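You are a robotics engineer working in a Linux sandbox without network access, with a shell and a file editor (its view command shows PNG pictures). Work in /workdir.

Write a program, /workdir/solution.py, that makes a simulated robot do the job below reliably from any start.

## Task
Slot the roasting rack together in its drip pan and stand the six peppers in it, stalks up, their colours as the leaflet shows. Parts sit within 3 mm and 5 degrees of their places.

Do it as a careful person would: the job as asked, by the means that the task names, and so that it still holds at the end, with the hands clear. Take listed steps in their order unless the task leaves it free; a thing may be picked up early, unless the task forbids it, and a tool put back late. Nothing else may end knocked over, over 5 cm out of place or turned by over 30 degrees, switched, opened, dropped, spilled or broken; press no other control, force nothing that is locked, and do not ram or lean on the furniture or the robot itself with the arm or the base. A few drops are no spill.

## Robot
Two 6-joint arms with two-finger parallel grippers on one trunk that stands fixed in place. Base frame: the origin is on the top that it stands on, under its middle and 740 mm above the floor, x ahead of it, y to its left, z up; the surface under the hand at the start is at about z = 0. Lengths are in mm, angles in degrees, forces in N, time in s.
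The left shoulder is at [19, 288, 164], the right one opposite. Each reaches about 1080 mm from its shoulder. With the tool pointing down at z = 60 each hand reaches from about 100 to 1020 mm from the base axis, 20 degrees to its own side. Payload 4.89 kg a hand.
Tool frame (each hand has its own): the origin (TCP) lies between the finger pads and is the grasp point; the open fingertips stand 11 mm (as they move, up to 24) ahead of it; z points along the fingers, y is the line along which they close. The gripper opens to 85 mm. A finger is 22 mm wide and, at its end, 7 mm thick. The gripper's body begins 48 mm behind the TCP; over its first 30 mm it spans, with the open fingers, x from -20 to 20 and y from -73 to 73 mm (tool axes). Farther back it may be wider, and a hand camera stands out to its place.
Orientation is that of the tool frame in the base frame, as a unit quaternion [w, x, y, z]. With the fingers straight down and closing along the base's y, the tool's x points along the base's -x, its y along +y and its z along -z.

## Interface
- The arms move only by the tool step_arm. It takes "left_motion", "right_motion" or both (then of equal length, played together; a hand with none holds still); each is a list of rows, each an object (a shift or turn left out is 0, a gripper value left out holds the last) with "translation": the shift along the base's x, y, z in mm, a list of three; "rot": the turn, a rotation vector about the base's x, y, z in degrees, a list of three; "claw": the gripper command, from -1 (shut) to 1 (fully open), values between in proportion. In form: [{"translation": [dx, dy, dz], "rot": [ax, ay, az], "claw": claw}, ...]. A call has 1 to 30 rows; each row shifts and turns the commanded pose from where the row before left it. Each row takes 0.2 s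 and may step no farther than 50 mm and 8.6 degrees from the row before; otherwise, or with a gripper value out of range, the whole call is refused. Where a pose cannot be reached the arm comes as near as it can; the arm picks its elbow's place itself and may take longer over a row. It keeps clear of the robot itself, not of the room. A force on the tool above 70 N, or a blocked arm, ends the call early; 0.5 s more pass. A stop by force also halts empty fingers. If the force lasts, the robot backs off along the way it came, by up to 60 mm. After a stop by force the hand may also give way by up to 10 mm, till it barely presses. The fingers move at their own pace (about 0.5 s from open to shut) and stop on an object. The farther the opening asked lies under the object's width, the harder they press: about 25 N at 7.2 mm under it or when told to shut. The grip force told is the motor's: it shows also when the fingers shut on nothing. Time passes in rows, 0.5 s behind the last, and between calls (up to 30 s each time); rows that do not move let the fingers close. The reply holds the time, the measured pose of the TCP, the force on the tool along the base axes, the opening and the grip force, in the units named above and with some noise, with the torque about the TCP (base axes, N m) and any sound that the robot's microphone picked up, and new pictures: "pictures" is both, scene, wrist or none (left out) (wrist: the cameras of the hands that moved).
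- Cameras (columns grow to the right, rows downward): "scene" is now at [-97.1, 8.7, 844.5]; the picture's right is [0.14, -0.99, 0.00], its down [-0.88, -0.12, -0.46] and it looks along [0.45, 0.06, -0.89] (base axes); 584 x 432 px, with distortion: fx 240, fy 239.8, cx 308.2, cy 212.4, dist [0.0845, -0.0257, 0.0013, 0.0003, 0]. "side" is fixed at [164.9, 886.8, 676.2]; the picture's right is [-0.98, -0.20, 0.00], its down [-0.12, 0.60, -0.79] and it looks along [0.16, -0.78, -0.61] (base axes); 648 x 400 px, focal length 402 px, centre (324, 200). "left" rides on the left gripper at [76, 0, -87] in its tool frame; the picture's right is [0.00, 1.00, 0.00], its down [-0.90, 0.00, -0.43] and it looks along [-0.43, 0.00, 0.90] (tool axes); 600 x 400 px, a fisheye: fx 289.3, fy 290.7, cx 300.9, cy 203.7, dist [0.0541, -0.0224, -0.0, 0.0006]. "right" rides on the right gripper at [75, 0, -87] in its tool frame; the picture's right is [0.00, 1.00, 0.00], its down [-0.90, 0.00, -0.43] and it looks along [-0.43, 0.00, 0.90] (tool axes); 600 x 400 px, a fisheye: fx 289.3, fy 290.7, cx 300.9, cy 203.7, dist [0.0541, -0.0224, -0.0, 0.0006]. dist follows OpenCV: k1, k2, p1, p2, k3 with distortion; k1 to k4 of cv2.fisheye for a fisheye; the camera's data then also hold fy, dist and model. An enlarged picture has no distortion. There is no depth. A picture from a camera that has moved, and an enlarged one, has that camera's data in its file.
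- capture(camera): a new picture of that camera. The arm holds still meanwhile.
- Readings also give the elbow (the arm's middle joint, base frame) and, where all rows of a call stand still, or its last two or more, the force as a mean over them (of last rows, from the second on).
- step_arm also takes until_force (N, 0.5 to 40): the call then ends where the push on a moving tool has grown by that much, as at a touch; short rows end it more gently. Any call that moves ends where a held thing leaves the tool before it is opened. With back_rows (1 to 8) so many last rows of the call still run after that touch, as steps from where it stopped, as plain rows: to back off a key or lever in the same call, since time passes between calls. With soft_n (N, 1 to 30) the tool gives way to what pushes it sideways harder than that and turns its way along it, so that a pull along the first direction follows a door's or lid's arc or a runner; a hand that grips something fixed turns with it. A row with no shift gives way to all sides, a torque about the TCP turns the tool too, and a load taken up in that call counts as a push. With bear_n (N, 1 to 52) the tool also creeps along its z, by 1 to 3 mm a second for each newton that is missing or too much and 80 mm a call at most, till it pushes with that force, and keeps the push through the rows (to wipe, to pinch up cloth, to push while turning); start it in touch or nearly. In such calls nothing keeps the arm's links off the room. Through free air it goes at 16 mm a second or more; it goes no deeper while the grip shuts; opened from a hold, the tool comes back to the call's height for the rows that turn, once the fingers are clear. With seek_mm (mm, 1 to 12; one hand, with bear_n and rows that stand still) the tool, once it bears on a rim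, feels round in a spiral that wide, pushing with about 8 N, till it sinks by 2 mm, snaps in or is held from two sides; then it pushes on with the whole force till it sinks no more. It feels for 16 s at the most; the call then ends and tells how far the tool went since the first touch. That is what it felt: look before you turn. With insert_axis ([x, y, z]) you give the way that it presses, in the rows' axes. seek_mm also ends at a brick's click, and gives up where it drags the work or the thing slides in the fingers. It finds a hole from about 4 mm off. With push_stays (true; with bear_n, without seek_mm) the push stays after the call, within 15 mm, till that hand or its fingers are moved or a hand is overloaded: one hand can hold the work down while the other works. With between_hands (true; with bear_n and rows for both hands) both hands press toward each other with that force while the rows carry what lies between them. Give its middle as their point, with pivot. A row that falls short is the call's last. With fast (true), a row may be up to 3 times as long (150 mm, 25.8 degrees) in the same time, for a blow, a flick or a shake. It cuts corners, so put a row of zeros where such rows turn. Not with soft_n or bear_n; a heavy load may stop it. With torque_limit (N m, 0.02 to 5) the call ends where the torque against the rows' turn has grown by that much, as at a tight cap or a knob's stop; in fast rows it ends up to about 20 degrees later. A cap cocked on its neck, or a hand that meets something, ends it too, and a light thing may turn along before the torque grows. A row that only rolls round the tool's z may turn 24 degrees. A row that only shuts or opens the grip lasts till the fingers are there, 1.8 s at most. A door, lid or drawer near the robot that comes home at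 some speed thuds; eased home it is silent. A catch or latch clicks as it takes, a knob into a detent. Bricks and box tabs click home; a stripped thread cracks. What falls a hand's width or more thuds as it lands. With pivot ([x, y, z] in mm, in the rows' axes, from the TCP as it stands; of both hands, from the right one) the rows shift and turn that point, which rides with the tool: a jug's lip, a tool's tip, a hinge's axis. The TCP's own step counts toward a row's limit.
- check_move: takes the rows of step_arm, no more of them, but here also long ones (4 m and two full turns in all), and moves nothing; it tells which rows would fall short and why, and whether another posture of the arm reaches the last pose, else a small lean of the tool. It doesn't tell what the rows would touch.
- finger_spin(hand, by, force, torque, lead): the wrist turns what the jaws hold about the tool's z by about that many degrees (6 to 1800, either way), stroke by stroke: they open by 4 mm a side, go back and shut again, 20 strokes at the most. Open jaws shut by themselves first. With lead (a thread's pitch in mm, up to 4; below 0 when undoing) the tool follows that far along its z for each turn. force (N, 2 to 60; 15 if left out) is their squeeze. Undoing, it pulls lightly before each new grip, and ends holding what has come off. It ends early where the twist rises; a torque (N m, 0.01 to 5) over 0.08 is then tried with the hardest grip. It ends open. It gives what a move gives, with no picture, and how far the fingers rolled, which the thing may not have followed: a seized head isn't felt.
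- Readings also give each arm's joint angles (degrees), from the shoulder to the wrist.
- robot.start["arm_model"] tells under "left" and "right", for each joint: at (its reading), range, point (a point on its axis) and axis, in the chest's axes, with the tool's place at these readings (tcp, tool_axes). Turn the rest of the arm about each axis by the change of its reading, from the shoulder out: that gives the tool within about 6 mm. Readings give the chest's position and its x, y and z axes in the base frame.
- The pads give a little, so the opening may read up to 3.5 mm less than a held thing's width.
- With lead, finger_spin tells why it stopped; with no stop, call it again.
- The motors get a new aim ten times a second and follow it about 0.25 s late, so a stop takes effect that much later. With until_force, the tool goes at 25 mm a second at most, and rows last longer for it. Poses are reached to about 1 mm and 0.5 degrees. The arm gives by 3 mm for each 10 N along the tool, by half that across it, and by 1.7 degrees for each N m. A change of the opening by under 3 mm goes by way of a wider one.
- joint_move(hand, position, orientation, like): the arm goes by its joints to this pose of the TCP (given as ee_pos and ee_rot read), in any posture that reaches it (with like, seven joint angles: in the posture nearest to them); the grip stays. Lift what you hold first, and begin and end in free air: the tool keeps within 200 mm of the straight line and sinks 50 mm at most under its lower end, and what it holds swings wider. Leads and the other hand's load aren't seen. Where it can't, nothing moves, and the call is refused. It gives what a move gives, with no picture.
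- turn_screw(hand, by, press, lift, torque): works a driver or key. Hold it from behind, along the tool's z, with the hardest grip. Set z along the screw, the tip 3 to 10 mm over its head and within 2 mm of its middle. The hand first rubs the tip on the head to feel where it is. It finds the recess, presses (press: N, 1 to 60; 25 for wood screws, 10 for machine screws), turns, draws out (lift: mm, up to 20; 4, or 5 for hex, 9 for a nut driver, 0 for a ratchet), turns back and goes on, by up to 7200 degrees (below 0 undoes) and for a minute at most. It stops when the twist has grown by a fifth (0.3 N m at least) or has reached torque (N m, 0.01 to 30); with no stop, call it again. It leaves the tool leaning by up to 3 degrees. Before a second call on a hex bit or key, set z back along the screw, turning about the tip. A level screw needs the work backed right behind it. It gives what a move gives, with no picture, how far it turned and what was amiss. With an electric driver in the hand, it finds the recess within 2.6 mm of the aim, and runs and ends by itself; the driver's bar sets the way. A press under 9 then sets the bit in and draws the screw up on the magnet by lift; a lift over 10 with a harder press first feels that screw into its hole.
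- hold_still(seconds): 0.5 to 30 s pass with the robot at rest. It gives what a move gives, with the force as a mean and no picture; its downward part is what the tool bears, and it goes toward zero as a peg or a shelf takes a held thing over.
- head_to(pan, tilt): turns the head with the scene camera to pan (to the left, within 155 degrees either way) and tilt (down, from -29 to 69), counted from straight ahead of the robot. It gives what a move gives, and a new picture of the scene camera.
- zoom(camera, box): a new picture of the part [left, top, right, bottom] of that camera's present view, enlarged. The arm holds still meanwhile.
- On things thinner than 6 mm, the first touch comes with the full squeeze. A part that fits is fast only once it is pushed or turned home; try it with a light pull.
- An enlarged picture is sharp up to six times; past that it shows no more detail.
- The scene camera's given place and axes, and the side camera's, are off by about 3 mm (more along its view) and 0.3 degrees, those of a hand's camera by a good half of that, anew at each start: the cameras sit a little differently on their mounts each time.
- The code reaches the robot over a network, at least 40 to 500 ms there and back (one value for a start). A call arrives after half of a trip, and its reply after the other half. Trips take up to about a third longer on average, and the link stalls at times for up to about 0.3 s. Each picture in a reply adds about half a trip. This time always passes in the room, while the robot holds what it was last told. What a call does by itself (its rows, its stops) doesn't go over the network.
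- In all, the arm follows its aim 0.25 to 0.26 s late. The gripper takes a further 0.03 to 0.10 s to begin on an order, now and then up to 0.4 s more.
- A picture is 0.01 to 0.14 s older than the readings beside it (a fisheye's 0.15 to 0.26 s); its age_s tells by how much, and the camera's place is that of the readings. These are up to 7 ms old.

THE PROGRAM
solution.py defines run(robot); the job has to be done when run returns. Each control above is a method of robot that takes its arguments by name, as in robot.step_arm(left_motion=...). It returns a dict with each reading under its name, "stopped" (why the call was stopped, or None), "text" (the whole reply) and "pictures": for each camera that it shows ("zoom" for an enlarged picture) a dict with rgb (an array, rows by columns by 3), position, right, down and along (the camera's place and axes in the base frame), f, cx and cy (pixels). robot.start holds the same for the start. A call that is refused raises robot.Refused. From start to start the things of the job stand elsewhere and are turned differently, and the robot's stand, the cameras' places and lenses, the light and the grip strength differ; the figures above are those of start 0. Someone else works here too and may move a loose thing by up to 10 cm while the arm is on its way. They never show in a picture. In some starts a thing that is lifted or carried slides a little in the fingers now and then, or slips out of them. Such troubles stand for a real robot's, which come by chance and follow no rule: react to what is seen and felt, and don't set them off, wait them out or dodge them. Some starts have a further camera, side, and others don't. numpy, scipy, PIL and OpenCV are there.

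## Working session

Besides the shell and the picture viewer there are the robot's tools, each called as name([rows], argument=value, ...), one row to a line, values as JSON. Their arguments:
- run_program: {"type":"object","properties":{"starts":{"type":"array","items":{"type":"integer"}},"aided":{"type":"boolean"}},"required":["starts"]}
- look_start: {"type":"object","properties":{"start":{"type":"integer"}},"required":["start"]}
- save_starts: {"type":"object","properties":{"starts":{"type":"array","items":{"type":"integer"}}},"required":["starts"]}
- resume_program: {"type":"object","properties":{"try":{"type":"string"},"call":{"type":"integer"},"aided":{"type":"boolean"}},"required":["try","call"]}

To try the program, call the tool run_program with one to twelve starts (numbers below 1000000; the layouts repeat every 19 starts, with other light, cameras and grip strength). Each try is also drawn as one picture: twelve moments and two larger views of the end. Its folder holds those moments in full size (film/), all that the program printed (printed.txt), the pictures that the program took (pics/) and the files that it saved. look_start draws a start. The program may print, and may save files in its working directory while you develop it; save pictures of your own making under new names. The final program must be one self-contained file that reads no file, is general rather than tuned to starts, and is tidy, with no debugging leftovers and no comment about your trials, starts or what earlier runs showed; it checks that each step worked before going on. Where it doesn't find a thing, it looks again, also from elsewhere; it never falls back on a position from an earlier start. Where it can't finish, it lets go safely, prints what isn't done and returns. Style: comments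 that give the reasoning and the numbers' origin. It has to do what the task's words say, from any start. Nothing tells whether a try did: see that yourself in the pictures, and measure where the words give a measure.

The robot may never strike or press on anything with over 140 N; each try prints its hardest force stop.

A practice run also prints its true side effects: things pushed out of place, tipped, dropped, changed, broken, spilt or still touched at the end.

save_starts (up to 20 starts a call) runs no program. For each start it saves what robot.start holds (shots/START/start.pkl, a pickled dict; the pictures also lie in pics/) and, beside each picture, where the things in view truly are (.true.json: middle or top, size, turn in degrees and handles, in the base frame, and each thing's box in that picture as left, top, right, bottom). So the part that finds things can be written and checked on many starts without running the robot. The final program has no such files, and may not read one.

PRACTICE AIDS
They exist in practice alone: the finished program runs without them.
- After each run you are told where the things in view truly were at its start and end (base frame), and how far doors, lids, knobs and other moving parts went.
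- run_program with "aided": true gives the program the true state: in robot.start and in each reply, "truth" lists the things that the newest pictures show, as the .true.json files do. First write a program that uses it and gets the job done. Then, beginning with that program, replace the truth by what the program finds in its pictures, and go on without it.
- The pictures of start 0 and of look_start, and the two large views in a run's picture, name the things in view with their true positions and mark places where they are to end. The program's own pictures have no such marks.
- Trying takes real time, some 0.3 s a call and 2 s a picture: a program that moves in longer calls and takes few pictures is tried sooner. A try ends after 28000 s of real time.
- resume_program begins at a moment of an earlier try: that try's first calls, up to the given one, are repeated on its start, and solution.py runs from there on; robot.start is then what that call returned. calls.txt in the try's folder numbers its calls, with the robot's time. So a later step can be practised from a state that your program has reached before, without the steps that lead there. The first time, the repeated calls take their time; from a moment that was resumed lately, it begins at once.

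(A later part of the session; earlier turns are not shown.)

```bash
cd /workdir; cat src/10_geom.py src/20_kin.py src/30_hand.py src/40_parts.py
```

```text
import contextlib
import functools
import itertools
from typing import NamedTuple

import cv2
import numpy as np
from scipy import linalg, ndimage
from scipy.spatial.transform import Rotation

# --------------------------------------------------------------------------------------------
# Poses. Lengths are in mm and angles in degrees; a pose is a 4 x 4 matrix.
# --------------------------------------------------------------------------------------------

UP = np.array([0.0, 0.0, 1.0])
DOWN = np.diag([-1.0, 1.0, -1.0, 1.0])  # fingers straight down, closing along y


def shift(x=0.0, y=0.0, z=0.0):
    pose = np.eye(4)
    pose[:3, 3] = x, y, z
    return pose


def turn(x=0.0, y=0.0, z=0.0):
    pose = np.eye(4)
    pose[:3, :3] = cv2.Rodrigues(np.radians([x, y, z]))[0]
    return pose


def inverse(pose):
    back = np.eye(4)
    back[:3, :3] = pose[:3, :3].T
    back[:3, 3] = -pose[:3, :3].T @ pose[:3, 3]
    return back


def apply(pose, points):
    return np.asarray(points, float) @ pose[:3, :3].T + pose[:3, 3]


def apply_all(poses, points):
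    """The points in each of the poses."""
    return np.einsum("nij,mj->nmi", poses[:, :3, :3], points) + poses[:, None, :3, 3]


def unit(vector):
    vector = np.asarray(vector, float)
    return vector / np.maximum(np.linalg.norm(vector, axis=-1, keepdims=True), 1e-9)


def frame(origin, z_axis, x_hint):
    """The pose with this z axis whose x axis comes nearest to the hint."""
    z_axis = unit(z_axis)
    y_axis = unit(np.cross(z_axis, x_hint))
    pose = shift(*origin)
    pose[:3, :3] = np.stack([np.cross(y_axis, z_axis), y_axis, z_axis], 1)
    return pose


def difference(start, end):
    """The shift and the rotation vector, along the base's axes, from one pose to another."""
    rotation = Rotation.from_matrix(end[:3, :3] @ start[:3, :3].T)
    return end[:3, 3] - start[:3, 3], rotation.as_rotvec(degrees=True)


def apart(start, end):
    """The distance and the angle between two poses."""
    step, spin = difference(start, end)
    return float(np.linalg.norm(step)), float(np.linalg.norm(spin))


def moved(pose, step, spin=(0.0, 0.0, 0.0)):
    """The pose shifted along the base's axes and turned about its own origin."""
    new = turn(*spin) @ pose
    new[:3, 3] = pose[:3, 3] + step
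    return new


def raised(pose, height):
    return shift(z=height) @ pose


def backed(pose, distance):
    """A tool pose drawn back along its own axis."""
    return pose @ shift(z=-distance)


def about(point, rotation):
    return shift(*point) @ rotation @ shift(*-np.asarray(point, float))


def line(start, end, step_mm, step_deg):
    """Evenly spaced poses after start, up to and including end."""
    step, spin = difference(start, end)
    count = int(np.ceil(max(np.linalg.norm(step) / step_mm, np.linalg.norm(spin) / step_deg, 1e-6)))
    return [moved(start, step * k / count, spin * k / count) for k in range(1, count + 1)]


def heading(pose):
    return float(np.degrees(np.arctan2(pose[1, 0], pose[0, 0])))


def lean(pose):
    """How far the pose's z axis is from pointing straight up."""
    return float(np.degrees(np.arccos(np.clip(pose[2, 2], -1.0, 1.0))))


def box(pose, x, y, z):
    """A solid box, given by its spans in the frame of pose, as (centre pose, half sizes)."""
    spans = np.array([x, y, z], float)
    return pose @ shift(*spans.mean(1)), np.abs(spans[:, 1] - spans[:, 0]) / 2


def box_distance(points, boxes):
    """The signed distance from each point to the nearest of the boxes."""
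    nearest = np.full(points.shape[:-1], 1e4)
    for pose, half in boxes:
        out = np.abs((points - pose[:3, 3]) @ pose[:3, :3]) - half
        inside = np.minimum(out.max(-1), 0.0)
        nearest = np.minimum(nearest, np.linalg.norm(np.maximum(out, 0.0), axis=-1) + inside)
    return nearest


def top(solid):
    pose, half = solid
    return pose[2, 3] + np.abs(pose[2, :3]) @ half


def ground(points, boxes):
    """The height of whatever is uppermost at each point's place: a box's top, or the table."""
    height = np.zeros(len(points))
    for solid in boxes:
        level = np.column_stack([points[:, :2], np.full(len(points), solid[0][2, 3])])
        over = box_distance(level, [solid]) < 1.0
        height[over] = np.maximum(height[over], top(solid))
    return height


def hidden(eye, points, boxes):
    """Which of the points one of the boxes hides from the eye."""
    blocked = np.zeros(len(points), bool)
    for pose, half in boxes:
        origin = (eye - pose[:3, 3]) @ pose[:3, :3]
        ray = (points - eye) @ pose[:3, :3]
        ray[np.abs(ray) < 1e-9] = 1e-9
        low, high = (-half - origin) / ray, (half - origin) / ray
        enter, leave = np.minimum(low, high).max(1), np.maximum(low, high).min(1)
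        blocked |= (enter < leave) & (enter < 1.0) & (leave > 0.0)
    return blocked


# --------------------------------------------------------------------------------------------
# The arms: kinematics and clearance. The link lengths and joint ranges are those of
# robot.start["arm_model"]; the left arm is the right one mirrored in y.
# --------------------------------------------------------------------------------------------

SHOULDER, SHOULDER_OFFSET = np.array([60.0, -420.0, 164.0]), 138.0
UPPER_ARM, FOREARM, WRIST_OFFSET, WRIST_LINK, TOOL_LENGTH = 425.0, 392.0, 134.0, 100.0, 242.0
MIRROR = {"right": np.array([1.0, 1.0, 1.0]), "left": np.array([1.0, -1.0, 1.0])}
# Some degrees inside the real ranges; joint 5 also stays off 0, where the wrist is singular.
JOINT_LOW = np.array([-165.0, -90.0, 14.0, -60.0, 14.0, -170.0])
JOINT_HIGH = np.array([165.0, 105.0, 160.0, 267.0, 164.0, 170.0])
# Folded up over its own base, where an idle arm is out of the other's way and of the head's view.
PARKED = np.array([-12.0, -22.0, 82.0, 60.0, 90.0, 0.0])

CAMERA_IN_TOOL = frame([76.0, 0.0, -87.0], [-0.43, 0.0, 0.903], [0.0, 1.0, 0.0])
FULL_OPENING = 85.0
PAD_MIDDLE = 14.0  # of what the shut fingers hold, along the tool's z
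TALLEST = 115.0  # of the things on the table: the filled rack, with its stalks

LINKS = ("base", "shoulder", "upper", "elbow", "fore", "wrist1", "wrist2", "wrist3", "palm",
         "knuckles", "tips", "camera")
LINK_RADII = np.array([60.0, 60.0, 50.0, 55.0, 38.0, 40.0, 40.0, 40.0, 40.0, 22.0, 12.0, 20.0])
# The last four of these links, in the tool frame.
HAND_CAPSULES = np.array([[[0, 0, -142], [0, 0, -95]], [[0, -50, -65], [0, 50, -65]],
                          [[0, -42, 0], [0, 42, 0]], [[82, 0, -98], [30, 0, -130]]], float)
# The head's mast: its clamp at the origin, the bracket and the pole behind it.
MAST = np.array([[[0.0, 0.0, 0.0], [0.0, 0.0, 70.0]], [[20.0, 0.0, 80.0], [-100.0, 0.0, 80.0]],
                 [[-100.0, 0.0, 80.0], [-100.0, 0.0, 850.0]]])
MAST_RADII = np.array([55.0, 40.0, 40.0])
SELF_PAIRS = np.array([(a, b) for a in range(3) for b in range(5, 12)]
                      + [(0, 4), (1, 4), (4, 9), (4, 10), (4, 11)])
# check_move lets these capsules come to about 40 mm of each other, and the controller stops there.
# It lets the two hands come as near as they like, so a smaller margin is kept between them.
SELF_MARGIN, MAST_MARGIN, OTHER_MARGIN, HANDS_MARGIN = 44.0, 36.0, 43.0, 10.0


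def skeleton(side, joints):
    """For rows of joint angles: the tool poses, and the ends of one capsule for each of LINKS."""
    q = np.radians(np.atleast_2d(joints)).T[:, :, None]
    out = np.concatenate([np.cos(q[0]), np.sin(q[0]), 0 * q[0]], 1)
    across = np.cross(UP, out)
    upper = out * np.sin(q[1]) + UP * np.cos(q[1])
    fore = out * np.sin(q[1] + q[2]) + UP * np.cos(q[1] + q[2])
    pitch = q[1] + q[2] - q[3]
    link = out * np.cos(pitch) - UP * np.sin(pitch)
    z = across * np.cos(q[4]) - np.cross(link, across) * np.sin(q[4])
    x = -link * np.cos(q[5]) - np.cross(z, link) * np.sin(q[5])
    y = np.cross(z, x)
    base = SHOULDER + 0 * out
    shoulder = base + SHOULDER_OFFSET * across
    elbow = base + 7 * across + UPPER_ARM * upper
    wrist1 = elbow + FOREARM * fore
    wrist2 = wrist1 + (WRIST_OFFSET - 7) * across
    wrist3 = wrist2 + WRIST_LINK * link
    tcp = wrist3 + TOOL_LENGTH * z
    capsules = np.array([
        (base - 164 * UP, base + 20 * UP), (shoulder - 100 * across, shoulder + 20 * across),
        (shoulder, shoulder + 400 * upper), (elbow + 20 * across, elbow + 140 * across),
        (elbow + 10 * fore, elbow + 390 * fore), (wrist1 - 20 * across, wrist1 + 120 * across),
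        (wrist2 - 10 * link, wrist2 + 110 * link), (wrist3 - 20 * z, wrist3 + 100 * z)])
    sign = MIRROR[side]
    poses = np.tile(np.eye(4), (len(tcp), 1, 1))
    poses[:, :3] = np.stack([x, y * sign[1], z, tcp], 2) * sign[:, None]
    hand = apply_all(poses, HAND_CAPSULES.reshape(-1, 3)).reshape(-1, *HAND_CAPSULES.shape)
    return poses, np.concatenate([capsules.transpose(2, 0, 1, 3) * sign, hand], 1)


def solve_all(side, poses):
    """For each tool pose the joint angles, elbow up and wrist unflipped; NaN where there are none."""
    def dot(a, b):
        return (a * b).sum(1)

    x, _, z, tcp = (np.asarray(poses)[:, :3] * MIRROR[side][:, None]).transpose(2, 0, 1)
    wrist = tcp - TOOL_LENGTH * z - SHOULDER
    radius = np.maximum(np.hypot(wrist[:, 0], wrist[:, 1]), WRIST_OFFSET)
    pan = np.arctan2(wrist[:, 1], wrist[:, 0]) - np.arcsin(WRIST_OFFSET / radius)
    out = np.column_stack([np.cos(pan), np.sin(pan), 0 * pan])
    across = np.column_stack([-np.sin(pan), np.cos(pan), 0 * pan])
    pitch = np.arctan2(-dot(z, out), -z[:, 2])
    link = out * np.cos(pitch)[:, None] - UP * np.sin(pitch)[:, None]
    reach, height = dot(wrist - WRIST_LINK * link, out), wrist[:, 2] - WRIST_LINK * link[:, 2]
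    cosine = (reach ** 2 + height ** 2 - UPPER_ARM ** 2 - FOREARM ** 2) / (2 * UPPER_ARM * FOREARM)
    bend = np.arccos(np.clip(cosine, -1, 1))
    lift = np.arctan2(reach, height) - np.arctan2(FOREARM * np.sin(bend), UPPER_ARM + FOREARM * cosine)
    joints = np.degrees([pan, lift, bend, lift + bend - pitch, np.arccos(np.clip(dot(z, across), -1, 1)),
                         np.arctan2(-dot(x, np.cross(z, link)), -dot(x, link))]).T
    joints[:, 3] = (joints[:, 3] + 76) % 360 - 76
    joints[(radius < WRIST_OFFSET + 15) | ((joints < JOINT_LOW) | (joints > JOINT_HIGH)).any(1)] = np.nan
    return joints


def segment_distance(first, second):
    """The distances between segments, each given by its two ends in the second last axis."""
    u, v = first[..., 1, :] - first[..., 0, :], second[..., 1, :] - second[..., 0, :]
    w = first[..., 0, :] - second[..., 0, :]
    uu, vv, uv = (u * u).sum(-1) + 1e-9, (v * v).sum(-1) + 1e-9, (u * v).sum(-1)
    uw, vw = (u * w).sum(-1), (v * w).sum(-1)
    s = np.clip((uv * vw - vv * uw) / (uu * vv - uv * uv + 1e-6), 0, 1)
    t = np.clip((uv * s + vw) / vv, 0, 1)
    s = np.clip((uv * t - uw) / uu, 0, 1)
    return np.linalg.norm(w + s[..., None] * u - t[..., None] * v, axis=-1)


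def finger_pivot(opening):
    """Where a finger hinges on its 57.5 mm link, along the tool's z; its tip is 44.5 mm farther.

    This gives the stated 11 mm ahead of the TCP when open and 24 mm when shut."""
    return -77.5 + np.sqrt(57.5 ** 2 - (opening / 2 - 5.7) ** 2)


def fingertip(opening):
    return finger_pivot(opening) + 44.5


@functools.cache
def gripper_balls(opening):
    """The gripper at this opening as balls (x, y, z, radius) in the tool frame."""
    gap, pivot = opening / 2, finger_pivot(opening)
    share = 1 - opening / FULL_OPENING
    balls = [(x, gap + 3.7, z, 3.7) for x in (-7.5, 0, 7.5)
             for z in np.linspace(pivot + 8, pivot + 41.5, 7)]
    # The outer linkage runs from the finger's heel over the knuckle to the palm.
    corners = np.array([[gap + 8, pivot + 4], [gap + 25, pivot - 6],
                        [63 - 8 * share, -87 + 23 * share], [31, -84]])
    for a, b in zip(corners, corners[1:]):
        balls += [(x, y, z, 8.0) for x in (-7, 7) for y, z in np.linspace(a, b, 4)]
    balls += [(x, y, z, 6.0) for x in (-14, 0, 14)
              for y, z in np.linspace([gap + 7.5, pivot], [13, -77], 6)]
    balls += [(x, -y, z, r) for x, y, z, r in balls]
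    balls += [(x, y, -80, 17.0) for x in (-12, 12) for y in (-24, 0, 24)]
    balls += [(0, 0, -105, 42.0), (0, 0, -135, 40.0), (-42, 0, -113, 26.0), (83, 0, -100, 22.0),
              (55, 0, -120, 12.0)]
    return np.array(balls, float)


def carried(pose, balls):
    return np.column_stack([apply(pose, balls[:, :3]), balls[:, 3]])


def arm_balls(side, joints, pose, opening):
    """A whole arm as balls in the base frame, for what it hides from the cameras."""
    capsules = skeleton(side, joints)[1][0]
    balls = [(*point, radius) for (a, b), radius in zip(capsules[:8], LINK_RADII + 5)
             for point in np.linspace(a, b, 2 + int(np.linalg.norm(b - a) / 35))]
    return np.vstack([balls, carried(pose, gripper_balls(round(opening)))])


def body_clearance(capsules, other):
    """How far an arm keeps from itself, the mast and the other arm's capsules, less the margins."""
    own = (segment_distance(capsules[:, SELF_PAIRS[:, 0]], capsules[:, SELF_PAIRS[:, 1]])
           - LINK_RADII[SELF_PAIRS].sum(1) - SELF_MARGIN)
    own[:, -1] += 10  # the camera may come nearer to its own forearm
    mast = segment_distance(capsules[:, 1:, None], MAST) - MAST_RADII - MAST_MARGIN
    arm = segment_distance(capsules[:, 1:, None], other[:, None]) - LINK_RADII - OTHER_MARGIN
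    arm[:, -4:, -4:] += OTHER_MARGIN - HANDS_MARGIN
    rest = np.minimum(mast.min(2), arm.min(2)) - LINK_RADII[1:]
    return np.minimum(own.min(1), rest.min(1))


def hands_clearance(first, second):
    """How far two hands at these tool poses keep from each other, less the margin."""
    gaps = segment_distance(apply(first, HAND_CAPSULES)[:, None], apply(second, HAND_CAPSULES))
    return (gaps - LINK_RADII[-4:] - LINK_RADII[-4:, None]).min() - HANDS_MARGIN


def load_clearance(poses, capsules, other, load):
    """How far a carried thing keeps from the mast, the other arm and its own, less 20 mm."""
    fixed = np.concatenate([MAST, other[0]])
    bodies = np.concatenate([np.broadcast_to(fixed, (len(poses), *fixed.shape)), capsules[:, :5]], 1)
    axes = (bodies[:, :, 1] - bodies[:, :, 0])[:, None]
    offsets = apply_all(poses, load[:, :3])[:, :, None] - bodies[:, None, :, 0]
    share = np.clip((offsets * axes).sum(3) / (axes * axes).sum(3), 0, 1)
    gaps = np.linalg.norm(offsets - share[..., None] * axes, axis=3)
    return (gaps - np.concatenate([MAST_RADII, LINK_RADII, LINK_RADII[:5]])).min((1, 2)) - 20


def sweep_clearance(points):
    """How far the points keep out of the rings that the turning shoulders sweep, less 20 mm."""
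    off_axis = np.hypot(points[..., 0] - SHOULDER[0], np.abs(points[..., 1]) + SHOULDER[1])
    return off_axis - (SHOULDER_OFFSET + 20 + LINK_RADII[1]) - 20


def room_clearance(poses, capsules, balls, boxes):
    """How far the hand's balls keep from the table and the boxes.

    From the elbow on the links count as 20 mm thicker, and keep over the cloths that lie about
< truncated lines 339-471 >
...els_part(self):
        """Whether something keeps the fingers from closing as far as they were told to."""
        return self.opening > SQUEEZE[self.part.kind] + 1.5

    def is_off(self, goal):
        distance, angle = apart(self.pose, goal)
        return distance > 8 or angle > 4

    def play(self, poses, opening=None, **options):
        """Moves through the poses, one to a row. Returns whether a touch ended it early."""
        for first in range(0, len(poses), 30):
            some = poses[first:first + 30]
            rows = rows_through([self.aim] + some)
            if opening is not None:
                rows[0]["claw"] = float(np.clip(2 * opening / FULL_OPENING - 1, -1, 1))
            try:
                reply = self.robot.step_arm(**{self.side + "_motion": rows}, **options)
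            except self.robot.Refused as refusal:
                raise Setback(f"a move of the {self.side} hand was refused: {refusal}") from refusal
            self.note(reply)
            self.other.note(reply)
            stopped = reply["stopped"]
            if not stopped and self.is_off(some[-1]):  # a second reading tells a jolt from a block
                self.note(self.robot.hold_still(seconds=0.5))
                stopped = "it fell short" if self.is_off(some[-1]) else None
            self.aim = self.pose if stopped else some[-1]
            for hand in (self, self.other):
                if hand.part and not hand.feels_part():
                    raise Setback(f"the {hand.part.name} has slipped out of the {hand.side} hand")
            if stopped and "until_force" in options and reply["stopped"]:
                return True
            if stopped:
                raise Setback(f"the {self.side} hand was stopped: {stopped}")
        return False

    def rest(self):
        """A picture is up to 0.26 s old and the arm lags as much, so it has to stand first."""
        self.play([self.aim] * 2)

    def set_opening(self, opening):
        self.play([self.aim] * 4, opening)

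    def go(self, goal, step=15.0):
        """A straight move through free air."""
        self.play(line(self.aim, goal, step, step / 5) + [goal])

    def feel(self, goal, force, step):
        """A straight move that ends at a touch; returns whether it did.

        The stop comes 0.3 s late and the arm gives 0.3 mm a newton, so that each mm of a row's
        step adds some 5 N. Below 4 N the readings' noise passes for a touch."""
        return self.play(line(self.aim, goal, step, step), until_force=force)

    def creep(self, way, goal, distances):
        """Feels its way through way(goal, distance), taking out its error; returns whether it touched.

        Friction leaves the hand up to 1.5 mm off, to a side that depends on how it last moved. So
        the error is measured while it keeps going one way, and not at rest, where it would wind up."""
        self.go(way(goal, distances[0]), 7.0)
        step, spin = np.zeros((2, 3))
        for distance in distances[1:]:
            wanted = way(goal, distance)
            if self.feel(moved(wanted, step, spin), 8.0, 3.0):
                return True
            step, spin = (step, spin) + 0.8 * np.array(difference(self.pose, wanted))
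        return False

    def let_go(self):
        """Eases the grip first, so that the part settles between the pads, and then backs off."""
        self.part, openings = None, (self.opening + 5, self.loose)
        for opening in openings:
            self.set_opening(opening)
        self.go(backed(self.aim, APPROACH), 12.0)

    def rise(self, boxes):
        """Backs empty fingers out from among things, and goes up over all that is on the table."""
        if not self.part and self.clearance(self.joints[None], boxes, 12.0, self.opening)[0] < 0:
            ways = [(backed, raised)] * 2
        else:
            ways = []
        lowest = carried(self.aim, np.vstack([gripper_balls(round(self.opening)), self.load]))[:, 2].min()
        ways += [(raised, backed)] * int(np.ceil((TALLEST + 20 - lowest) / 25))
        for choice in ways:
            goals = [goal for goal in (way(self.aim, 25.0) for way in choice)
                     if self.reaches([goal], [], self.opening, other=self.other.joints) > -4]
            if not goals or self.feel(goals[0], 15.0, 5.0):
                return

    def clearance(self, joints, boxes, margin, opening, load=NO_LOAD, other=None):
        """The room that is left, beyond the margins, at each row of joint angles."""
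        poses, capsules = skeleton(self.side, joints)
        others = skeleton(self.other.side, self.other.joints if other is None else other)[1]
        balls = np.vstack([gripper_balls(round(opening)), load])
        room = np.minimum(body_clearance(capsules, others),
                          room_clearance(poses, capsules, balls, boxes) - margin)
        return np.minimum(room, load_clearance(poses, capsules, others, load)) if len(load) else room

    def reaches(self, poses, boxes, opening, load=NO_LOAD, other=PARKED):
        """The least clearance along straight moves through the poses; below 0 it can't be done."""
        if np.isnan(solve_all(self.side, poses)).any():
            return -np.inf
        joints = solve_all(self.side, sum((line(a, b, 12.0, 6.0) for a, b in zip(poses, poses[1:])), poses[:1]))
        if not np.all(np.abs(np.diff(joints, axis=0)) < 30):
            return -np.inf
        return float(self.clearance(joints, boxes, 0.0, opening, load, other).min())

    def hover(self, low, boxes):
        """The tool's pose raised, as far as the arm can, till the load has room to swing."""
        pose = low
        while swing_clearance(pose[None], self.load, boxes)[0] < 2:
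            if self.reaches([raised(pose, 10.0)], boxes, self.opening, self.load) < 8:
                break
            pose = raised(pose, 10.0)
        return pose

    def is_allowed(self, poses):
        """Whether the robot's own check finds that it would not fall short on this way."""
        rows = rows_through([self.aim] + poses[::-1 - len(poses) // 30][::-1])
        with contextlib.suppress(self.robot.Refused):  # too long a way to be checked
            return "fall short" not in self.robot.check_move(**{self.side + "_motion": rows})["text"]
        return True

    def paced(self, path, goal):
        """Rows' poses along a path of joint angles; with a load, slower and with gentle ends."""
        fine = np.vstack([joint_steps(a, b, 0.5) for a, b in zip(path, path[1:])])
        pace = 0.6 if self.part else 1.0
        poses, last = [], self.aim
        for pose in skeleton(self.side, fine)[0]:
            step = pose[:3, 3] - last[:3, 3]
            angle = np.degrees(np.arccos(np.clip((np.sum(pose[:3, :3] * last[:3, :3]) - 1) / 2, -1, 1)))
            ease = min(1.0, 0.4 + 0.3 * len(poses), 0.4 + np.linalg.norm(goal[:3, 3] - pose[:3, 3]) / 80)
            if max(np.linalg.norm(step) / 38, angle / 7) >= pace * ease:
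                poses += line(last, pose, *LONGEST_ROW)
                last = pose
        return poses + line(last, goal, *LONGEST_ROW)

    def travel(self, goal, boxes, opening=None):
        """Goes to this pose on a way that keeps 20 mm off everything, or 12 where that is all there is."""
        joints, load = solve_all(self.side, [goal])[0], self.load
        opening = self.opening if opening is None else opening
        # Near things the fingers stay as they are; they change where there is room for it.
        roomy = self.clearance(self.joints[None], boxes, 5.0, max(self.opening, opening))[0] > 0
        on_way = self.opening if self.part or (opening > self.opening and not roomy) else opening

        def room(spare, may_swing, angles):
            plain = self.clearance(angles, boxes, 12.0, on_way, load) - spare
            if not may_swing:
                return plain[:, None]
            return np.column_stack([plain, swing_clearance(skeleton(self.side, angles)[0], load, boxes)])

        # The widest margin comes last: it is for when the robot's own check objects to the others.
        demands = [(8.0, True)] * bool(self.part) + [(8.0, False), (0.0, False), (25.0, False)]
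        for demand in demands * int(np.isfinite(joints).all()):
            path = find_path(self.joints, joints, functools.partial(room, *demand))
            if path and self.is_allowed(poses := self.paced(path, goal)):
                break
        else:
            raise NoWay(f"there is no clear way for the {self.side} arm")
        self.play(poses + [goal] * 3, None if self.part else on_way)
        if not self.part and abs(self.opening - opening) > 2:
            self.set_opening(opening)


# --------------------------------------------------------------------------------------------
# The parts, as measured in enlarged hand-camera pictures. Each has its origin in the middle of
# its underside, x along its length and z up; a pepper has it at its tip, with z to the stalk.
# --------------------------------------------------------------------------------------------

SHEET = 4.0  # thickness of the ends and rails
PAN_FLOOR, SOCKET_TOP, SOCKET_X = 5.0, 25.0, 95.0
END_SHOULDER, END_HEIGHT, NOTCH_Y = 60.0, 82.0, 54.0
RAIL_HEIGHT = 32.0
RACK_TOP = PAN_FLOOR + END_SHOULDER  # ends and rails are flush here and carry the plate
PLATE_THICKNESS, FIN_TOP = 3.0, 28.0
HOLES = [(x, y) for y in (32.0, -32.0) for x in (-56.0, 0.0, 56.0)]
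HOLE_RADIUS = 14.9
BOARD_TOP = 10.0
COLOURS = ("red", "yellow", "green")
# A pepper's radius along its axis, from the tip to the calyx.
PEPPER_Z = np.array([0.0, 2.0, 5.0, 10.0, 18.0, 26.0, 38.0, 48.0, 58.0, 64.0, 70.0, 74.0, 76.0])
PEPPER_RADIUS = np.array([0.5, 3.5, 5.7, 7.9, 10.0, 11.6, 13.0, 14.2, 15.5, 16.0, 15.3, 13.0, 9.0])
PEPPER_SEAT = 48.5  # where it is as wide as a hole

SOLIDS = {
    "pan": [((-125, 125), (-85, 85), (0, PAN_FLOOR))]
    + [((-125, 125), (s * 80, s * 85), (0, 12.5)) for s in (-1, 1)]
    + [((s * 120, s * 125), (-85, 85), (0, 12.5)) for s in (-1, 1)]
    + [((s * 87.5, s * 102.5), (t * 32, t * 73.5), (0, SOCKET_TOP)) for s in (-1, 1) for t in (-1, 1)],
    "end": [((-68, 68), (-2, 2), (0, END_SHOULDER)), ((-16, 16), (-2, 2), (END_SHOULDER, END_HEIGHT))],
    "rail": [((-110, 110), (-2, 2), (0, RAIL_HEIGHT))],
    "plate": [((-108, 108), (-64, 64), (0, PLATE_THICKNESS)), ((-24, 24), (-3, 3), (0, FIN_TOP))],
    "pepper": [((-9, 9), (-9, 9), (0, 20)), ((-13, 13), (-13, 13), (20, 48)),
               ((-15, 15), (-15, 15), (48, 76)), ((-4, 4), (-4, 4), (76, 94))],
    "pepper board": [((-135, 135), (-125, 125), (0, BOARD_TOP))]
    + [((-39, 135), (s * 120, s * 125), (0, 17.5)) for s in (-1, 1)]
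    + [((x, x + 5), (-125, 125), (0, 17.5)) for x in (-39, 130)]
    + [((x - 9, x + 9), (-50, 50), (0, 24)) for x in (-115, -68)],
    "rack board": [((-125, 125), (-125, 125), (0, BOARD_TOP))]
    + [((-60, 60), (y - 9, y + 9), (0, 22)) for y in (-100, -52)],
    # The leaning sheet with its stand as a flight of steps, and the wall behind it.
    "leaflet": [((-212, 212), (z / 2, 195), (z, z + 45)) for z in range(0, 270, 45)]
    + [((-1500, 1500), (195, 400), (0, 1500))],
}
MIDDLES = {"pan": 5.0, "end": 41.0, "rail": 16.0, "plate": 3.0, "pepper": 47.5}
SHEET_OF_LEAFLET = turn(x=63)  # A3, with x to its right and y to its top

# Where the parts belong, in the pan's frame.
SEATS = {"end": [shift(x, 0, PAN_FLOOR) @ turn(z=90) for x in (-SOCKET_X, SOCKET_X)],
         "rail": [shift(0, y, RACK_TOP - RAIL_HEIGHT) for y in (NOTCH_Y, -NOTCH_Y)],
         "plate": [shift(z=RACK_TOP)],
         "pepper": [shift(*hole, RACK_TOP + PLATE_THICKNESS - PEPPER_SEAT) for hole in HOLES]}
# The opening asked for when gripping. Steel takes the full 25 N; a pepper, 31.5 mm wide, gets 19.
SQUEEZE = {"end": 0.0, "rail": 0.0, "plate": 0.0, "pepper": 26.0}
# How far above its seat a part can first touch the rack on its way down.
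ENTRY = {"end": SOCKET_TOP - PAN_FLOOR, "rail": RAIL_HEIGHT, "plate": END_HEIGHT - END_SHOULDER,
         "pepper": PEPPER_SEAT}
HOVER = 30.0  # more than that, while it is not yet known how far it has slid in the fingers


class Part:
    def __init__(self, kind, colour=None):
        self.kind, self.colour = kind, colour
        self.name = f"{colour} {kind}" if colour else kind
        self.tint = TINTS[colour or kind]
        self.pose = None  # while it is not known where it is
        self.last_seen = None
        self.seat = None  # its pose in the pan's frame, once it sits there
        self.riders = []  # the parts that sit in it

    def move_to(self, pose):
        self.pose = pose
        for rider in self.riders:
            rider.pose = pose @ rider.seat

    def lose(self):
        self.last_seen = self.pose
        for part in [self] + self.riders:
            part.pose = None

    def boxes(self, pose=None):
        return [box(self.pose if pose is None else pose, *spans) for spans in SOLIDS[self.kind]]

    def middle(self, pose=None):
        return apply(self.pose if pose is None else pose, [0, 0, MIDDLES.get(self.kind, 0.0)])

    def lowest(self, pose=None):
        balls = carried(self.pose if pose is None else pose, self.balls)
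        return (balls[:, 2] - balls[:, 3]).min()

    def alike(self, pose):
        """The poses that look the same as this one. A lying pepper's first has its x axis up."""
        if self.kind != "pepper":
            return [pose, pose @ turn(z=180)]
        level = frame(pose[:3, 3], pose[:3, 2], UP if lean(pose) > 30 else [1, 0, 0])
        return [level @ turn(z=roll) for roll in range(0, 360, 20)]

    def nearest(self, wanted, pose=None):
        """The look-alike of the wanted pose that takes the least turning."""
        pose = self.pose if pose is None else pose
        if self.kind == "pepper":
            return frame(wanted[:3, 3], wanted[:3, 2], pose[:3, 0])
        return min(self.alike(wanted), key=lambda same: apart(pose, same)[1])

    def within(self, wanted, distance, angle, pose=None):
        """Whether its middle is that near to where it is wanted, and it is turned no more."""
        pose = self.pose if pose is None else pose
        return (np.linalg.norm(self.middle(pose) - self.middle(wanted)) <= distance
                and apart(pose, self.nearest(wanted, pose))[1] <= angle)

    def balls(self):
        """The part as balls (x, y, z, radius) in its own frame, for when it is carried."""
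        if self.kind == "pepper":
            heights = np.array([6.0, 14.0, 24.0, 36.0, 48.0, 62.0])
            radii = np.interp(heights, PEPPER_Z, PEPPER_RADIUS)
            return np.array([(0, 0, z, r) for z, r in zip(heights, radii)] + [(0, 0, 88, 6)])
        spans = SOLIDS[self.kind][0]
        axes = [np.linspace(low + 1.5, high - 1.5, int(np.ceil((high - low) / 16)) + (high - low > 5))
                for low, high in spans]
        return np.array([(*point, 1.5) for point in itertools.product(*axes)])
```

```bash
cd /workdir; sed -n 180,270p src/20_kin.py; sed -n 1,52p src/30_hand.py
```

```text
    """How far the points keep out of the rings that the turning shoulders sweep, less 20 mm."""
    off_axis = np.hypot(points[..., 0] - SHOULDER[0], np.abs(points[..., 1]) + SHOULDER[1])
    return off_axis - (SHOULDER_OFFSET + 20 + LINK_RADII[1]) - 20


def room_clearance(poses, capsules, balls, boxes):
    """How far the hand's balls keep from the table and the boxes.

    From the elbow on the links count as 20 mm thicker, and keep over the cloths that lie about
    (60 mm high). The shoulder and the upper arm pass over the rack, but not over a held part."""
    points = apply_all(poses, balls[:, :3])
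    low, high = points.min((0, 1)) - 90, points.max((0, 1)) + 90
    near = [(pose, half) for pose, half in boxes
            if np.all(np.abs(pose[:3, 3] - (low + high) / 2)
                      < (high - low) / 2 + np.abs(pose[:3, :3]) @ half)]
    hand = np.minimum(box_distance(points, near), points[..., 2]) - balls[:, 3]
    along = np.linspace(0, 1, 6)[:, None]
    upper, lower = np.split(capsules[:, 1:8, :1] * (1 - along) + capsules[:, 1:8, 1:] * along, [2], 1)
    tall = [solid for solid in boxes if top(solid) > 55]
    lower = np.minimum(box_distance(lower, tall), lower[..., 2] - 55) - LINK_RADII[3:8, None] - 20
    upper = box_distance(upper, [solid for solid in tall if top(solid) > TALLEST + 3]) - LINK_RADII[1:3, None]
    return np.min([hand.min(1), lower.min((1, 2)), upper.min((1, 2))], 0)


def swing_clearance(poses, load, boxes):
    """How far a load would keep off things if it pivoted between the pads, less 8 mm.

    A pinched sheet may turn by some 35 degrees, which lowers a rail's end by 65 mm."""
    lever = np.hypot(load[:, 0], load[:, 2] - PAD_MIDDLE)
    far = load[lever >= 0.6 * lever.max(), :3]
    swung = np.vstack([apply(about(PAD_MIDDLE * UP, turn(y=angle)), far) for angle in (-36, -18, 18, 36)])
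    points = apply_all(poses, swung)
    return np.minimum(box_distance(points, boxes), points[..., 2]).min(1) - 8


def joint_steps(start, end, step):
    """Evenly spaced joint angles after start; the big joints swing the hand most, so count more."""
    count = int(np.ceil(np.abs((end - start) * [2, 2, 1.6, 1, 1, 0.7]).max() / step + 1e-6))
    return np.linspace(start, end, count + 1)[1:]


def find_path(start, goal, clearance):
    """Corner points of a clear way through joint space (two random trees that meet), or None.

    clearance gives a row of distances, none of which may fall below 0, for each row of angles.
    Start and goal may be nearer to things than the way between them has to keep."""
    ends = np.array([start, goal])
    slack = np.minimum(clearance(ends) - 2.0, 0.0)

    def free(a, b):
        steps = joint_steps(a, b, 2.5)
        away = np.abs(steps[:, None] - ends).max(2)
        allowed = (slack * np.clip(1.5 - away / 12.0, 0, 1)[..., None]).min(1)
        return all(np.all(clearance(steps[k::4]) >= allowed[k::4]) for k in range(min(4, len(steps))))

    if free(start, goal):
        return [start, goal]
    random = np.random.default_rng(0)
    low = np.maximum(ends.min(0) - [30, 45, 55, 55, 40, 30], JOINT_LOW)
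    high = np.minimum(ends.max(0) + [30, 15, 20, 40, 40, 30], JOINT_HIGH)
    trees = [[[start]], [[goal]]]
    for attempt in range(500):
        grown, other = trees[attempt % 2], trees[1 - attempt % 2]
        aim = random.uniform(low, high)
        branch = min(grown, key=lambda b: np.linalg.norm(b[-1] - aim))
        aim = branch[-1] + (aim - branch[-1]) * min(1.0, random.uniform(15, 70) / np.linalg.norm(aim - branch[-1]))
        if clearance(aim[None]).min() < 0 or not free(branch[-1], aim):
            continue
        grown.append(branch + [aim])
        meet = min(other, key=lambda b: np.linalg.norm(b[-1] - aim))
        if free(aim, meet[-1]):
            path = (grown[-1] + meet[::-1])[::1 - 2 * (attempt % 2)]
            return shorten(path, free, random)
    return None


def shorten(path, free, random):
    """Cuts the corners of a path wherever the straight way is clear."""
    for _ in range(25):
        if len(path) < 3:
            break
        i, j = sorted(random.choice(len(path) - 1, 2, replace=False))
        a, b = (path[k] + (path[k + 1] - path[k]) * random.uniform() for k in (i, j))
        if free(a, b):
            path = path[:i + 1] + [a, b] + path[j + 1:]
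    kept = [path[0]]
    for k in range(1, len(path) - 1):
        if not free(kept[-1], path[k + 1]):
            kept.append(path[k])
    return kept + [path[-1]]


# --------------------------------------------------------------------------------------------
# Moving one hand
# --------------------------------------------------------------------------------------------

class Setback(Exception):
    """A step did not work out; the caller looks again and tries anew."""


class NoWay(Setback):
    """No clear way was found for an arm, which has not moved."""


NO_LOAD = np.zeros((0, 4))
APPROACH = 50.0  # the straight way in to a grasp, and out again
LONGEST_ROW = 48.0, 8.4  # just under the 50 mm and 8.6 degrees that step_arm takes


def rows_through(poses):
    steps = [difference(a, b) for a, b in zip(poses, poses[1:])]
    return [{"translation": step.tolist(), "rot": spin.tolist()} for step, spin in steps]


class Hand:
    def __init__(self, robot, side):
        self.robot, self.side = robot, side
        self.other = None
        self.part, self.grip = None, None  # what it holds, and the tool's pose in that thing's frame
        self.mount = None  # from the camera's stated pose to its true one, once that is measured
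        self.note(robot.start)
        self.aim = self.pose  # the commanded pose, from which the rows of the next call count

    def note(self, reply):
        w, x, y, z = reply[self.side + "_ee_rot"]
        self.pose = shift(*reply[self.side + "_ee_pos"])
        self.pose[:3, :3] = Rotation.from_quat([x, y, z, w]).as_matrix()
        self.joints = np.delete(np.array(reply[self.side + "_joint angles"], float), 2)
        self.opening = float(np.clip(reply[self.side + "_width"], 0, FULL_OPENING))
        if self.part:
            self.part.pose = self.pose @ inverse(self.grip)

    @property
    def load(self):
        return carried(inverse(self.grip), self.part.balls) if self.part else NO_LOAD

    @property
    def loose(self):
        """The opening that lets go of what it holds, with little room taken."""
        return min(max(self.opening + 7.5, 24.0), FULL_OPENING)

    def feels_part(self):
```

```bash
cd /workdir; cat src/60_plan.py
```

```text
# --------------------------------------------------------------------------------------------
# Planning: which hand takes a part where, and how it gets to its seat
# --------------------------------------------------------------------------------------------

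LIFT = 55.0  # takes a part out of its holder, or a pepper's tip out of its hole
HALF_FINGER = 11.0


class Grasp(NamedTuple):
    cost: float
    pose: np.ndarray  # of the tool, in the part's frame
    width: float  # of the part between the pads
    opening: float  # on the way in
    by_touch: bool = False  # whether the fingertips have to go right down to what it lies on


def tipped(tilt, width):
    """From the fingertips' foremost corner to the tool, leaning in the plane of the pads."""
    return (shift(z=-HALF_FINGER * abs(np.sin(np.radians(tilt)))) @ turn(y=tilt)
            @ shift(z=-fingertip(width)))


@functools.cache
def standard_grasps(kind):
    """The ways to hold a part that do not depend on how it lies, the best first.

    Steel is pinched by its faces: best deep, square and near the middle, where its weight has no
    lever. A pepper is taken at its widest, from the stalk's side, with the pads 7 mm past its axis."""
    if kind == "pepper":
        return [Grasp(abs(slant - 45) / 3 + flip / 40,
                      shift(z=64) @ turn(y=slant) @ DOWN @ turn(z=flip) @ shift(z=-16), 31.5, 39.0)
                for slant in (45, 60, 75, 83) for flip in (0, 180)]
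    offsets, tips, tilts = {
        "end": ((0, 17, 34, 52), (36.0,), (0, 20, 40)),
        "rail": ((0, 15, 30, 45, 60, 75, 88, 98), (5.0, 15.5), (0, 15, 30, 40, 50, 60)),
        "plate": ((0,), (PLATE_THICKNESS + 2,), (0, 15, 30))}[kind]
    sides = [np.eye(4)] + [shift(z=SOLIDS[kind][0][2][1]) @ turn(y=180)] * (kind != "plate")
    own, grasps = Part(kind).boxes(np.eye(4)), []
    for x, tip, tilt, flip, side in itertools.product(
            {sign * x for x in offsets for sign in (1, -1)}, tips,
            {sign * tilt for tilt in tilts for sign in (1, -1)}, (0, 180), sides):
        pose = side @ shift(x, 0, tip) @ DOWN @ turn(z=flip) @ tipped(tilt, SHEET)
        lever = abs(apply(pose, [0, 0, 14])[0])
        balls = carried(pose, gripper_balls(24))
        if lever < 103 and (box_distance(balls[:, :3], own) - balls[:, 3]).min() > 1:
            grasps.append(Grasp(0.6 * lever + 0.4 * abs(tilt) + 0.8 * (tip - tips[0]), pose, 5.0, 24.0))
    return sorted(grasps, key=lambda grasp: grasp.cost)


def clamps(part, boxes):
    """The ways to take a sheet that lies flat or leans low: across its width, from above."""
    if part.kind not in ("end", "rail") or abs(part.pose[2, 1]) < 0.6:
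        return
    along = part.pose[:3, 0]
    across = unit(np.cross(UP, along))
    offsets = (33,) if part.kind == "end" else (0, 20, 40, 55, 68, 78, 98)
    for x in {sign * x for x in offsets for sign in (1, -1)}:
        corners = apply(part.pose, [(x, y, z) for y in (-2, 2) for z in SOLIDS[part.kind][0][2]])
        width, centre, lowest = np.ptp(corners @ across), corners.mean(0), corners[corners[:, 2].argmin()]
        low_boxes = [(pose, half) for pose, half in boxes if pose[2, 3] < lowest[2] + 3]
        support = ground(corners.mean(0, keepdims=True) * 0.1 + lowest * 0.9, low_boxes)[0]
        edge = support if lowest[2] < support + 3 else lowest[2]
        opening = min(width + 14, FULL_OPENING)
        fingers = centre + np.outer([-1, 1, -1, 1], across) * np.repeat([width, opening + 14], 2)[:, None] / 2
        centre[2] = max(ground(fingers, low_boxes).max() + 1.5, edge - 6)
        if centre[2] > edge + 2.5:  # the pads would pass over its edge
            continue
        for tilt, flip in itertools.product((0, 15, -15, 30, -30, 45, -45), (0, 180)):
            tool = frame(centre, np.cross(across, along), along) @ turn(z=flip) @ tipped(tilt, width)
            yield Grasp(20 + 0.4 * abs(x) + abs(tilt), inverse(part.pose) @ tool, width, opening,
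                        centre[2] > edge - 5)


def strain(joints):
    """A cost for joints within 12 degrees of their limits, where a small correction may not be possible."""
    return np.maximum(12 - np.minimum(joints - JOINT_LOW, JOINT_HIGH - joints), 0).sum()


def side_by_side(first, second):
    """Whether two hands can hold a sheet like this, and either can come and go."""
    pairs = (first, second), (backed(first, APPROACH), second), (first, backed(second, APPROACH))
    fingers = [apply(pose, [(0, 0, -20), (0, 0, 16)]) for pose in (first, second)]  # middle lines
    return (first[:3, 2] @ second[:3, 2] > -0.6 and segment_distance(*fingers) > 3 * HALF_FINGER
            and all(hands_clearance(*pair) > 4 for pair in pairs))


# Where a sheet may be handed over, with z pointing up between the two hands; the squarest first.
MEETINGS = np.array([
    shift(*point) @ turn(z=z + 90) @ turn(x, y)
    for point in itertools.product((220, 300, 380), range(-200, 401, 100), (140, 200))
    for x, y, z in sorted(itertools.product((0, 25, -25), (0, 25, -25), range(-90, 91, 30)), key=np.linalg.norm)])


class Pick(NamedTuple):
    cost: float
    hand: Hand
    pose: np.ndarray  # of the part, as one of its look-alikes
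    grasp: Grasp


class Planner:
    """Plans for one part and one seat, with the other things where they now are."""

    def __init__(self, shop, part, seat=None):
        self.shop, self.part, self.boxes = shop, part, shop.boxes(part)
        self.seat = None if seat is None else shop.pan.pose @ seat
        self.hover = ENTRY[part.kind] + HOVER
        self.known = {}

    def placings(self, hand, grip, opening):
        """The seat's look-alikes to which this grip can bring the part, each after its cost."""
        load = carried(inverse(grip), self.part.balls)
        for seat in self.part.alike(self.seat):
            place = seat @ grip
            down = [raised(place, self.hover), place]
            room = hand.reaches(down, self.boxes, opening)
            if room > 0:
                room = min(room, hand.reaches([place, backed(place, APPROACH)], self.boxes, opening))
            if room > 0 and (spare := hand.reaches(down, [], opening, load)) > -12:
                joints = solve_all(hand.side, [place])[0]
                cost = 3 * max(7 - room, 0) + max(-spare, 0) + strain(joints) + np.abs(joints - hand.joints).sum() / 40
                yield cost + self.shop.jitter(), seat

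    def placing(self, hand, grip, opening):
        """The best of those, or None."""
        key = hand.side, grip.tobytes()
            self.known[key] = min(self.placings(hand, grip, opening), key=lambda option: option[0], default=None)

    def picks(self, pose):
        """The ways to pick the part up from this pose, roughly the best first."""
        part, options = self.part, []
        for same in part.alike(pose) if part.colour else [pose]:
            for grasp in standard_grasps(part.kind) + list(clamps(part, self.boxes)):
                tool = same @ grasp.pose
                if tool[2, 2] < -0.3:
                    options.append((grasp.cost + 40 * abs(tool[2, 1]) + self.shop.jitter(), same, grasp, tool))
        for cost, same, grasp, tool in sorted(options, key=lambda option: option[0]):
            for hand in self.shop.hands:
                room = hand.reaches([tool], self.boxes, grasp.width)
                if room > 0:
                    way = [backed(tool, APPROACH), tool, raised(tool, LIFT)]
                    room = min(room, hand.reaches(way, self.boxes, grasp.opening))
                if room > 0:
                    cramped = 3 * max(2.5 - room, 0) + strain(solve_all(hand.side, [tool])[0])
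                    yield Pick(cost + cramped, hand, same, grasp)

    def direct(self, pose):
        """The best pick after which the same hand can seat the part, or None."""
        best = None
        for pick in self.picks(pose):
            if best and pick.cost > best.cost - 8:
                break
            placing = self.placing(pick.hand, pick.grasp.pose, pick.grasp.opening)
            if placing and (not best or pick.cost + placing[0] < best.cost):
                best = pick._replace(cost=pick.cost + placing[0])
        return best

    def indirect(self, pose):
        """The best pick after which the part can be handed over or laid down better, or None."""
        picks = list(itertools.islice(self.picks(pose), 40))
        for and_back, pick in itertools.product((False, True), picks):
            if self.hand_over(pick.hand, pick.grasp.pose, and_back):
                return pick
        return next((pick for pick in picks[:8]
                     if self.better_place(pick.hand, pick.grasp.pose, pick.grasp.opening) is not None), None)

    def free_places(self, hand, grip, opening):
        """The poses in which the hand can lay the part where such a part lay before, nearest first."""
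        part = self.part
        homes = [home for kind, home in self.shop.homes if kind == part.kind]
        for home in sorted(homes, key=lambda home: np.linalg.norm(part.middle(home) - part.middle())):
            for yaw in (0, 180, 30, 150, -30, -150, 90, -90) if part.colour else (0,):
                pose = about(part.middle(home), turn(z=yaw)) @ home
                balls = carried(raised(pose, 4.0 if part.colour else 16.0), part.balls)
                if (box_distance(balls[:, :3], self.boxes) - balls[:, 3]).min() < 1:
                    continue
                for same in sorted(part.alike(pose), key=lambda same: (same @ grip)[2, 2])[:2]:
                    tool = same @ grip
                    if hand.reaches([raised(tool, LIFT), tool, backed(tool, APPROACH)], self.boxes, opening) > 0:
                        yield same
                        break

    def any_places(self, hand):
        """The poses in which the hand, fingers down, can rest the part on the boards; lowest first."""
        tools = []
        for (_, home), yaw in itertools.product(self.shop.homes, range(0, 360, 45)):
            tool = shift(*home[:2, 3]) @ turn(z=yaw) @ DOWN
            balls = carried(tool, np.vstack([hand.load, gripper_balls(round(hand.loose))]))
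            tools.append(raised(tool, (ground(balls[:, :3], self.boxes) - balls[:, 2] + balls[:, 3]).max() + 2))
        for tool in sorted(tools, key=lambda tool: tool[2, 3]):
            if hand.reaches([raised(tool, LIFT), tool], self.boxes, hand.loose) > 0:
                yield tool @ inverse(hand.grip)

    def better_place(self, hand, grip, opening):
        """A free place from which the part can go straight to its seat, or None."""
        return next((pose for pose in self.free_places(hand, grip, opening) if self.direct(pose)), None)

    def takeovers(self, giver, grip, and_back):
        """The grasps that leave room for the giver's and lead to the seat; if need be, by way of
        handing the part back."""
        for grasp in standard_grasps(self.part.kind):
            if not side_by_side(grip, grasp.pose):
                continue
            if self.placing(giver.other, grasp.pose, grasp.opening):
                yield grasp
            elif and_back and grasp.cost > 25 and next(self.takeovers(giver.other, grasp.pose, False), None):
                yield grasp

    def can_meet(self, giver, grip, grasp, pose, margin):
        give, take = pose @ grip, pose @ grasp.pose
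        joints = solve_all(giver.side, [give]), solve_all(giver.other.side, [take])
        return (np.isfinite(joints).all()
                and giver.other.reaches([take, backed(take, APPROACH)], self.boxes, 40, other=joints[0]) > margin
                and giver.reaches([give, backed(give, APPROACH)], self.boxes, 45, other=joints[1]) > margin
                and giver.reaches([give], self.boxes, 45, carried(inverse(grip), self.part.balls)) > margin)

    def hand_over(self, giver, grip, and_back):
        """A pose of a sheet at which the other hand can take it, and that hand's grasp; or None.

        The hands meet low and near to where the part is, each coming down from its own side."""
        if self.part.kind not in ("end", "rail"):
            return None
        away = np.linalg.norm(MEETINGS[:, :3, 3] - self.part.middle() * [1, 1, 0], axis=1)
        meetings = MEETINGS[np.argsort(away + 5 * self.shop.jitter(len(away)), kind="stable")]
        load = carried(inverse(grip), self.part.balls)
        for grasp in itertools.islice(self.takeovers(giver, grip, and_back), 0, 16, 2):
            wrists = backed(grip, 150)[:3, 3], backed(grasp.pose, 150)[:3, 3]
            poses = meetings @ inverse(frame(self.part.middle(np.eye(4)), -grip[:3, 2] - grasp.pose[:3, 2],
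                                             (wrists[1] - wrists[0]) * MIRROR[giver.side][1]))
            poses = poses[((poses @ grip)[:, 2, 2] < 0.1) & ((poses @ grasp.pose)[:, 2, 2] < 0.1)]
            poses = poses[sweep_clearance(apply_all(poses, self.part.balls[:, :3])).min(1) > 0]
            give, take = solve_all(giver.side, poses @ grip), solve_all(giver.other.side, poses @ grasp.pose)
            fine = np.flatnonzero(np.isfinite(give + take).all(1))
            arms = skeleton(giver.side, give[fine])[1], skeleton(giver.other.side, take[fine])[1]
            for pose in poses[fine[np.minimum(body_clearance(*arms), body_clearance(*arms[::-1])) > 3]][:150]:
                balls = carried(pose, self.part.balls)[:, :3]
                if (min(box_distance(balls, self.boxes).min(), balls[:, 2].min()) > 40
                        and swing_clearance((pose @ grip)[None], load, self.boxes)[0] > 0
                        and self.can_meet(giver, grip, grasp, pose, 3.0)):
                    return pose, grasp
        return None


def filling_order(shop):
    """The empty holes, in an order that leaves the hands room beside the peppers that stand already.

    It is worked out backward: last comes the hole that is reached in most ways between all others."""
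    pepper, seats = Part("pepper", COLOURS[0]), SEATS["pepper"]
    holes, order = [hole for hole, seat in enumerate(seats) if not shop.is_filled(seat)], []

    def ways(hole):
        planner = Planner(shop, pepper, seats[hole])
        for other in set(holes) - {hole}:
            planner.boxes += pepper.boxes(shop.pan.pose @ seats[other])
        return sum(len(list(planner.placings(hand, grasp.pose, grasp.opening)))
                   for hand in shop.hands for grasp in standard_grasps("pepper")[::4])

    while len(holes) > 1:
        order.insert(0, max(holes, key=ways))
        holes.remove(order[0])
    return holes + order
```

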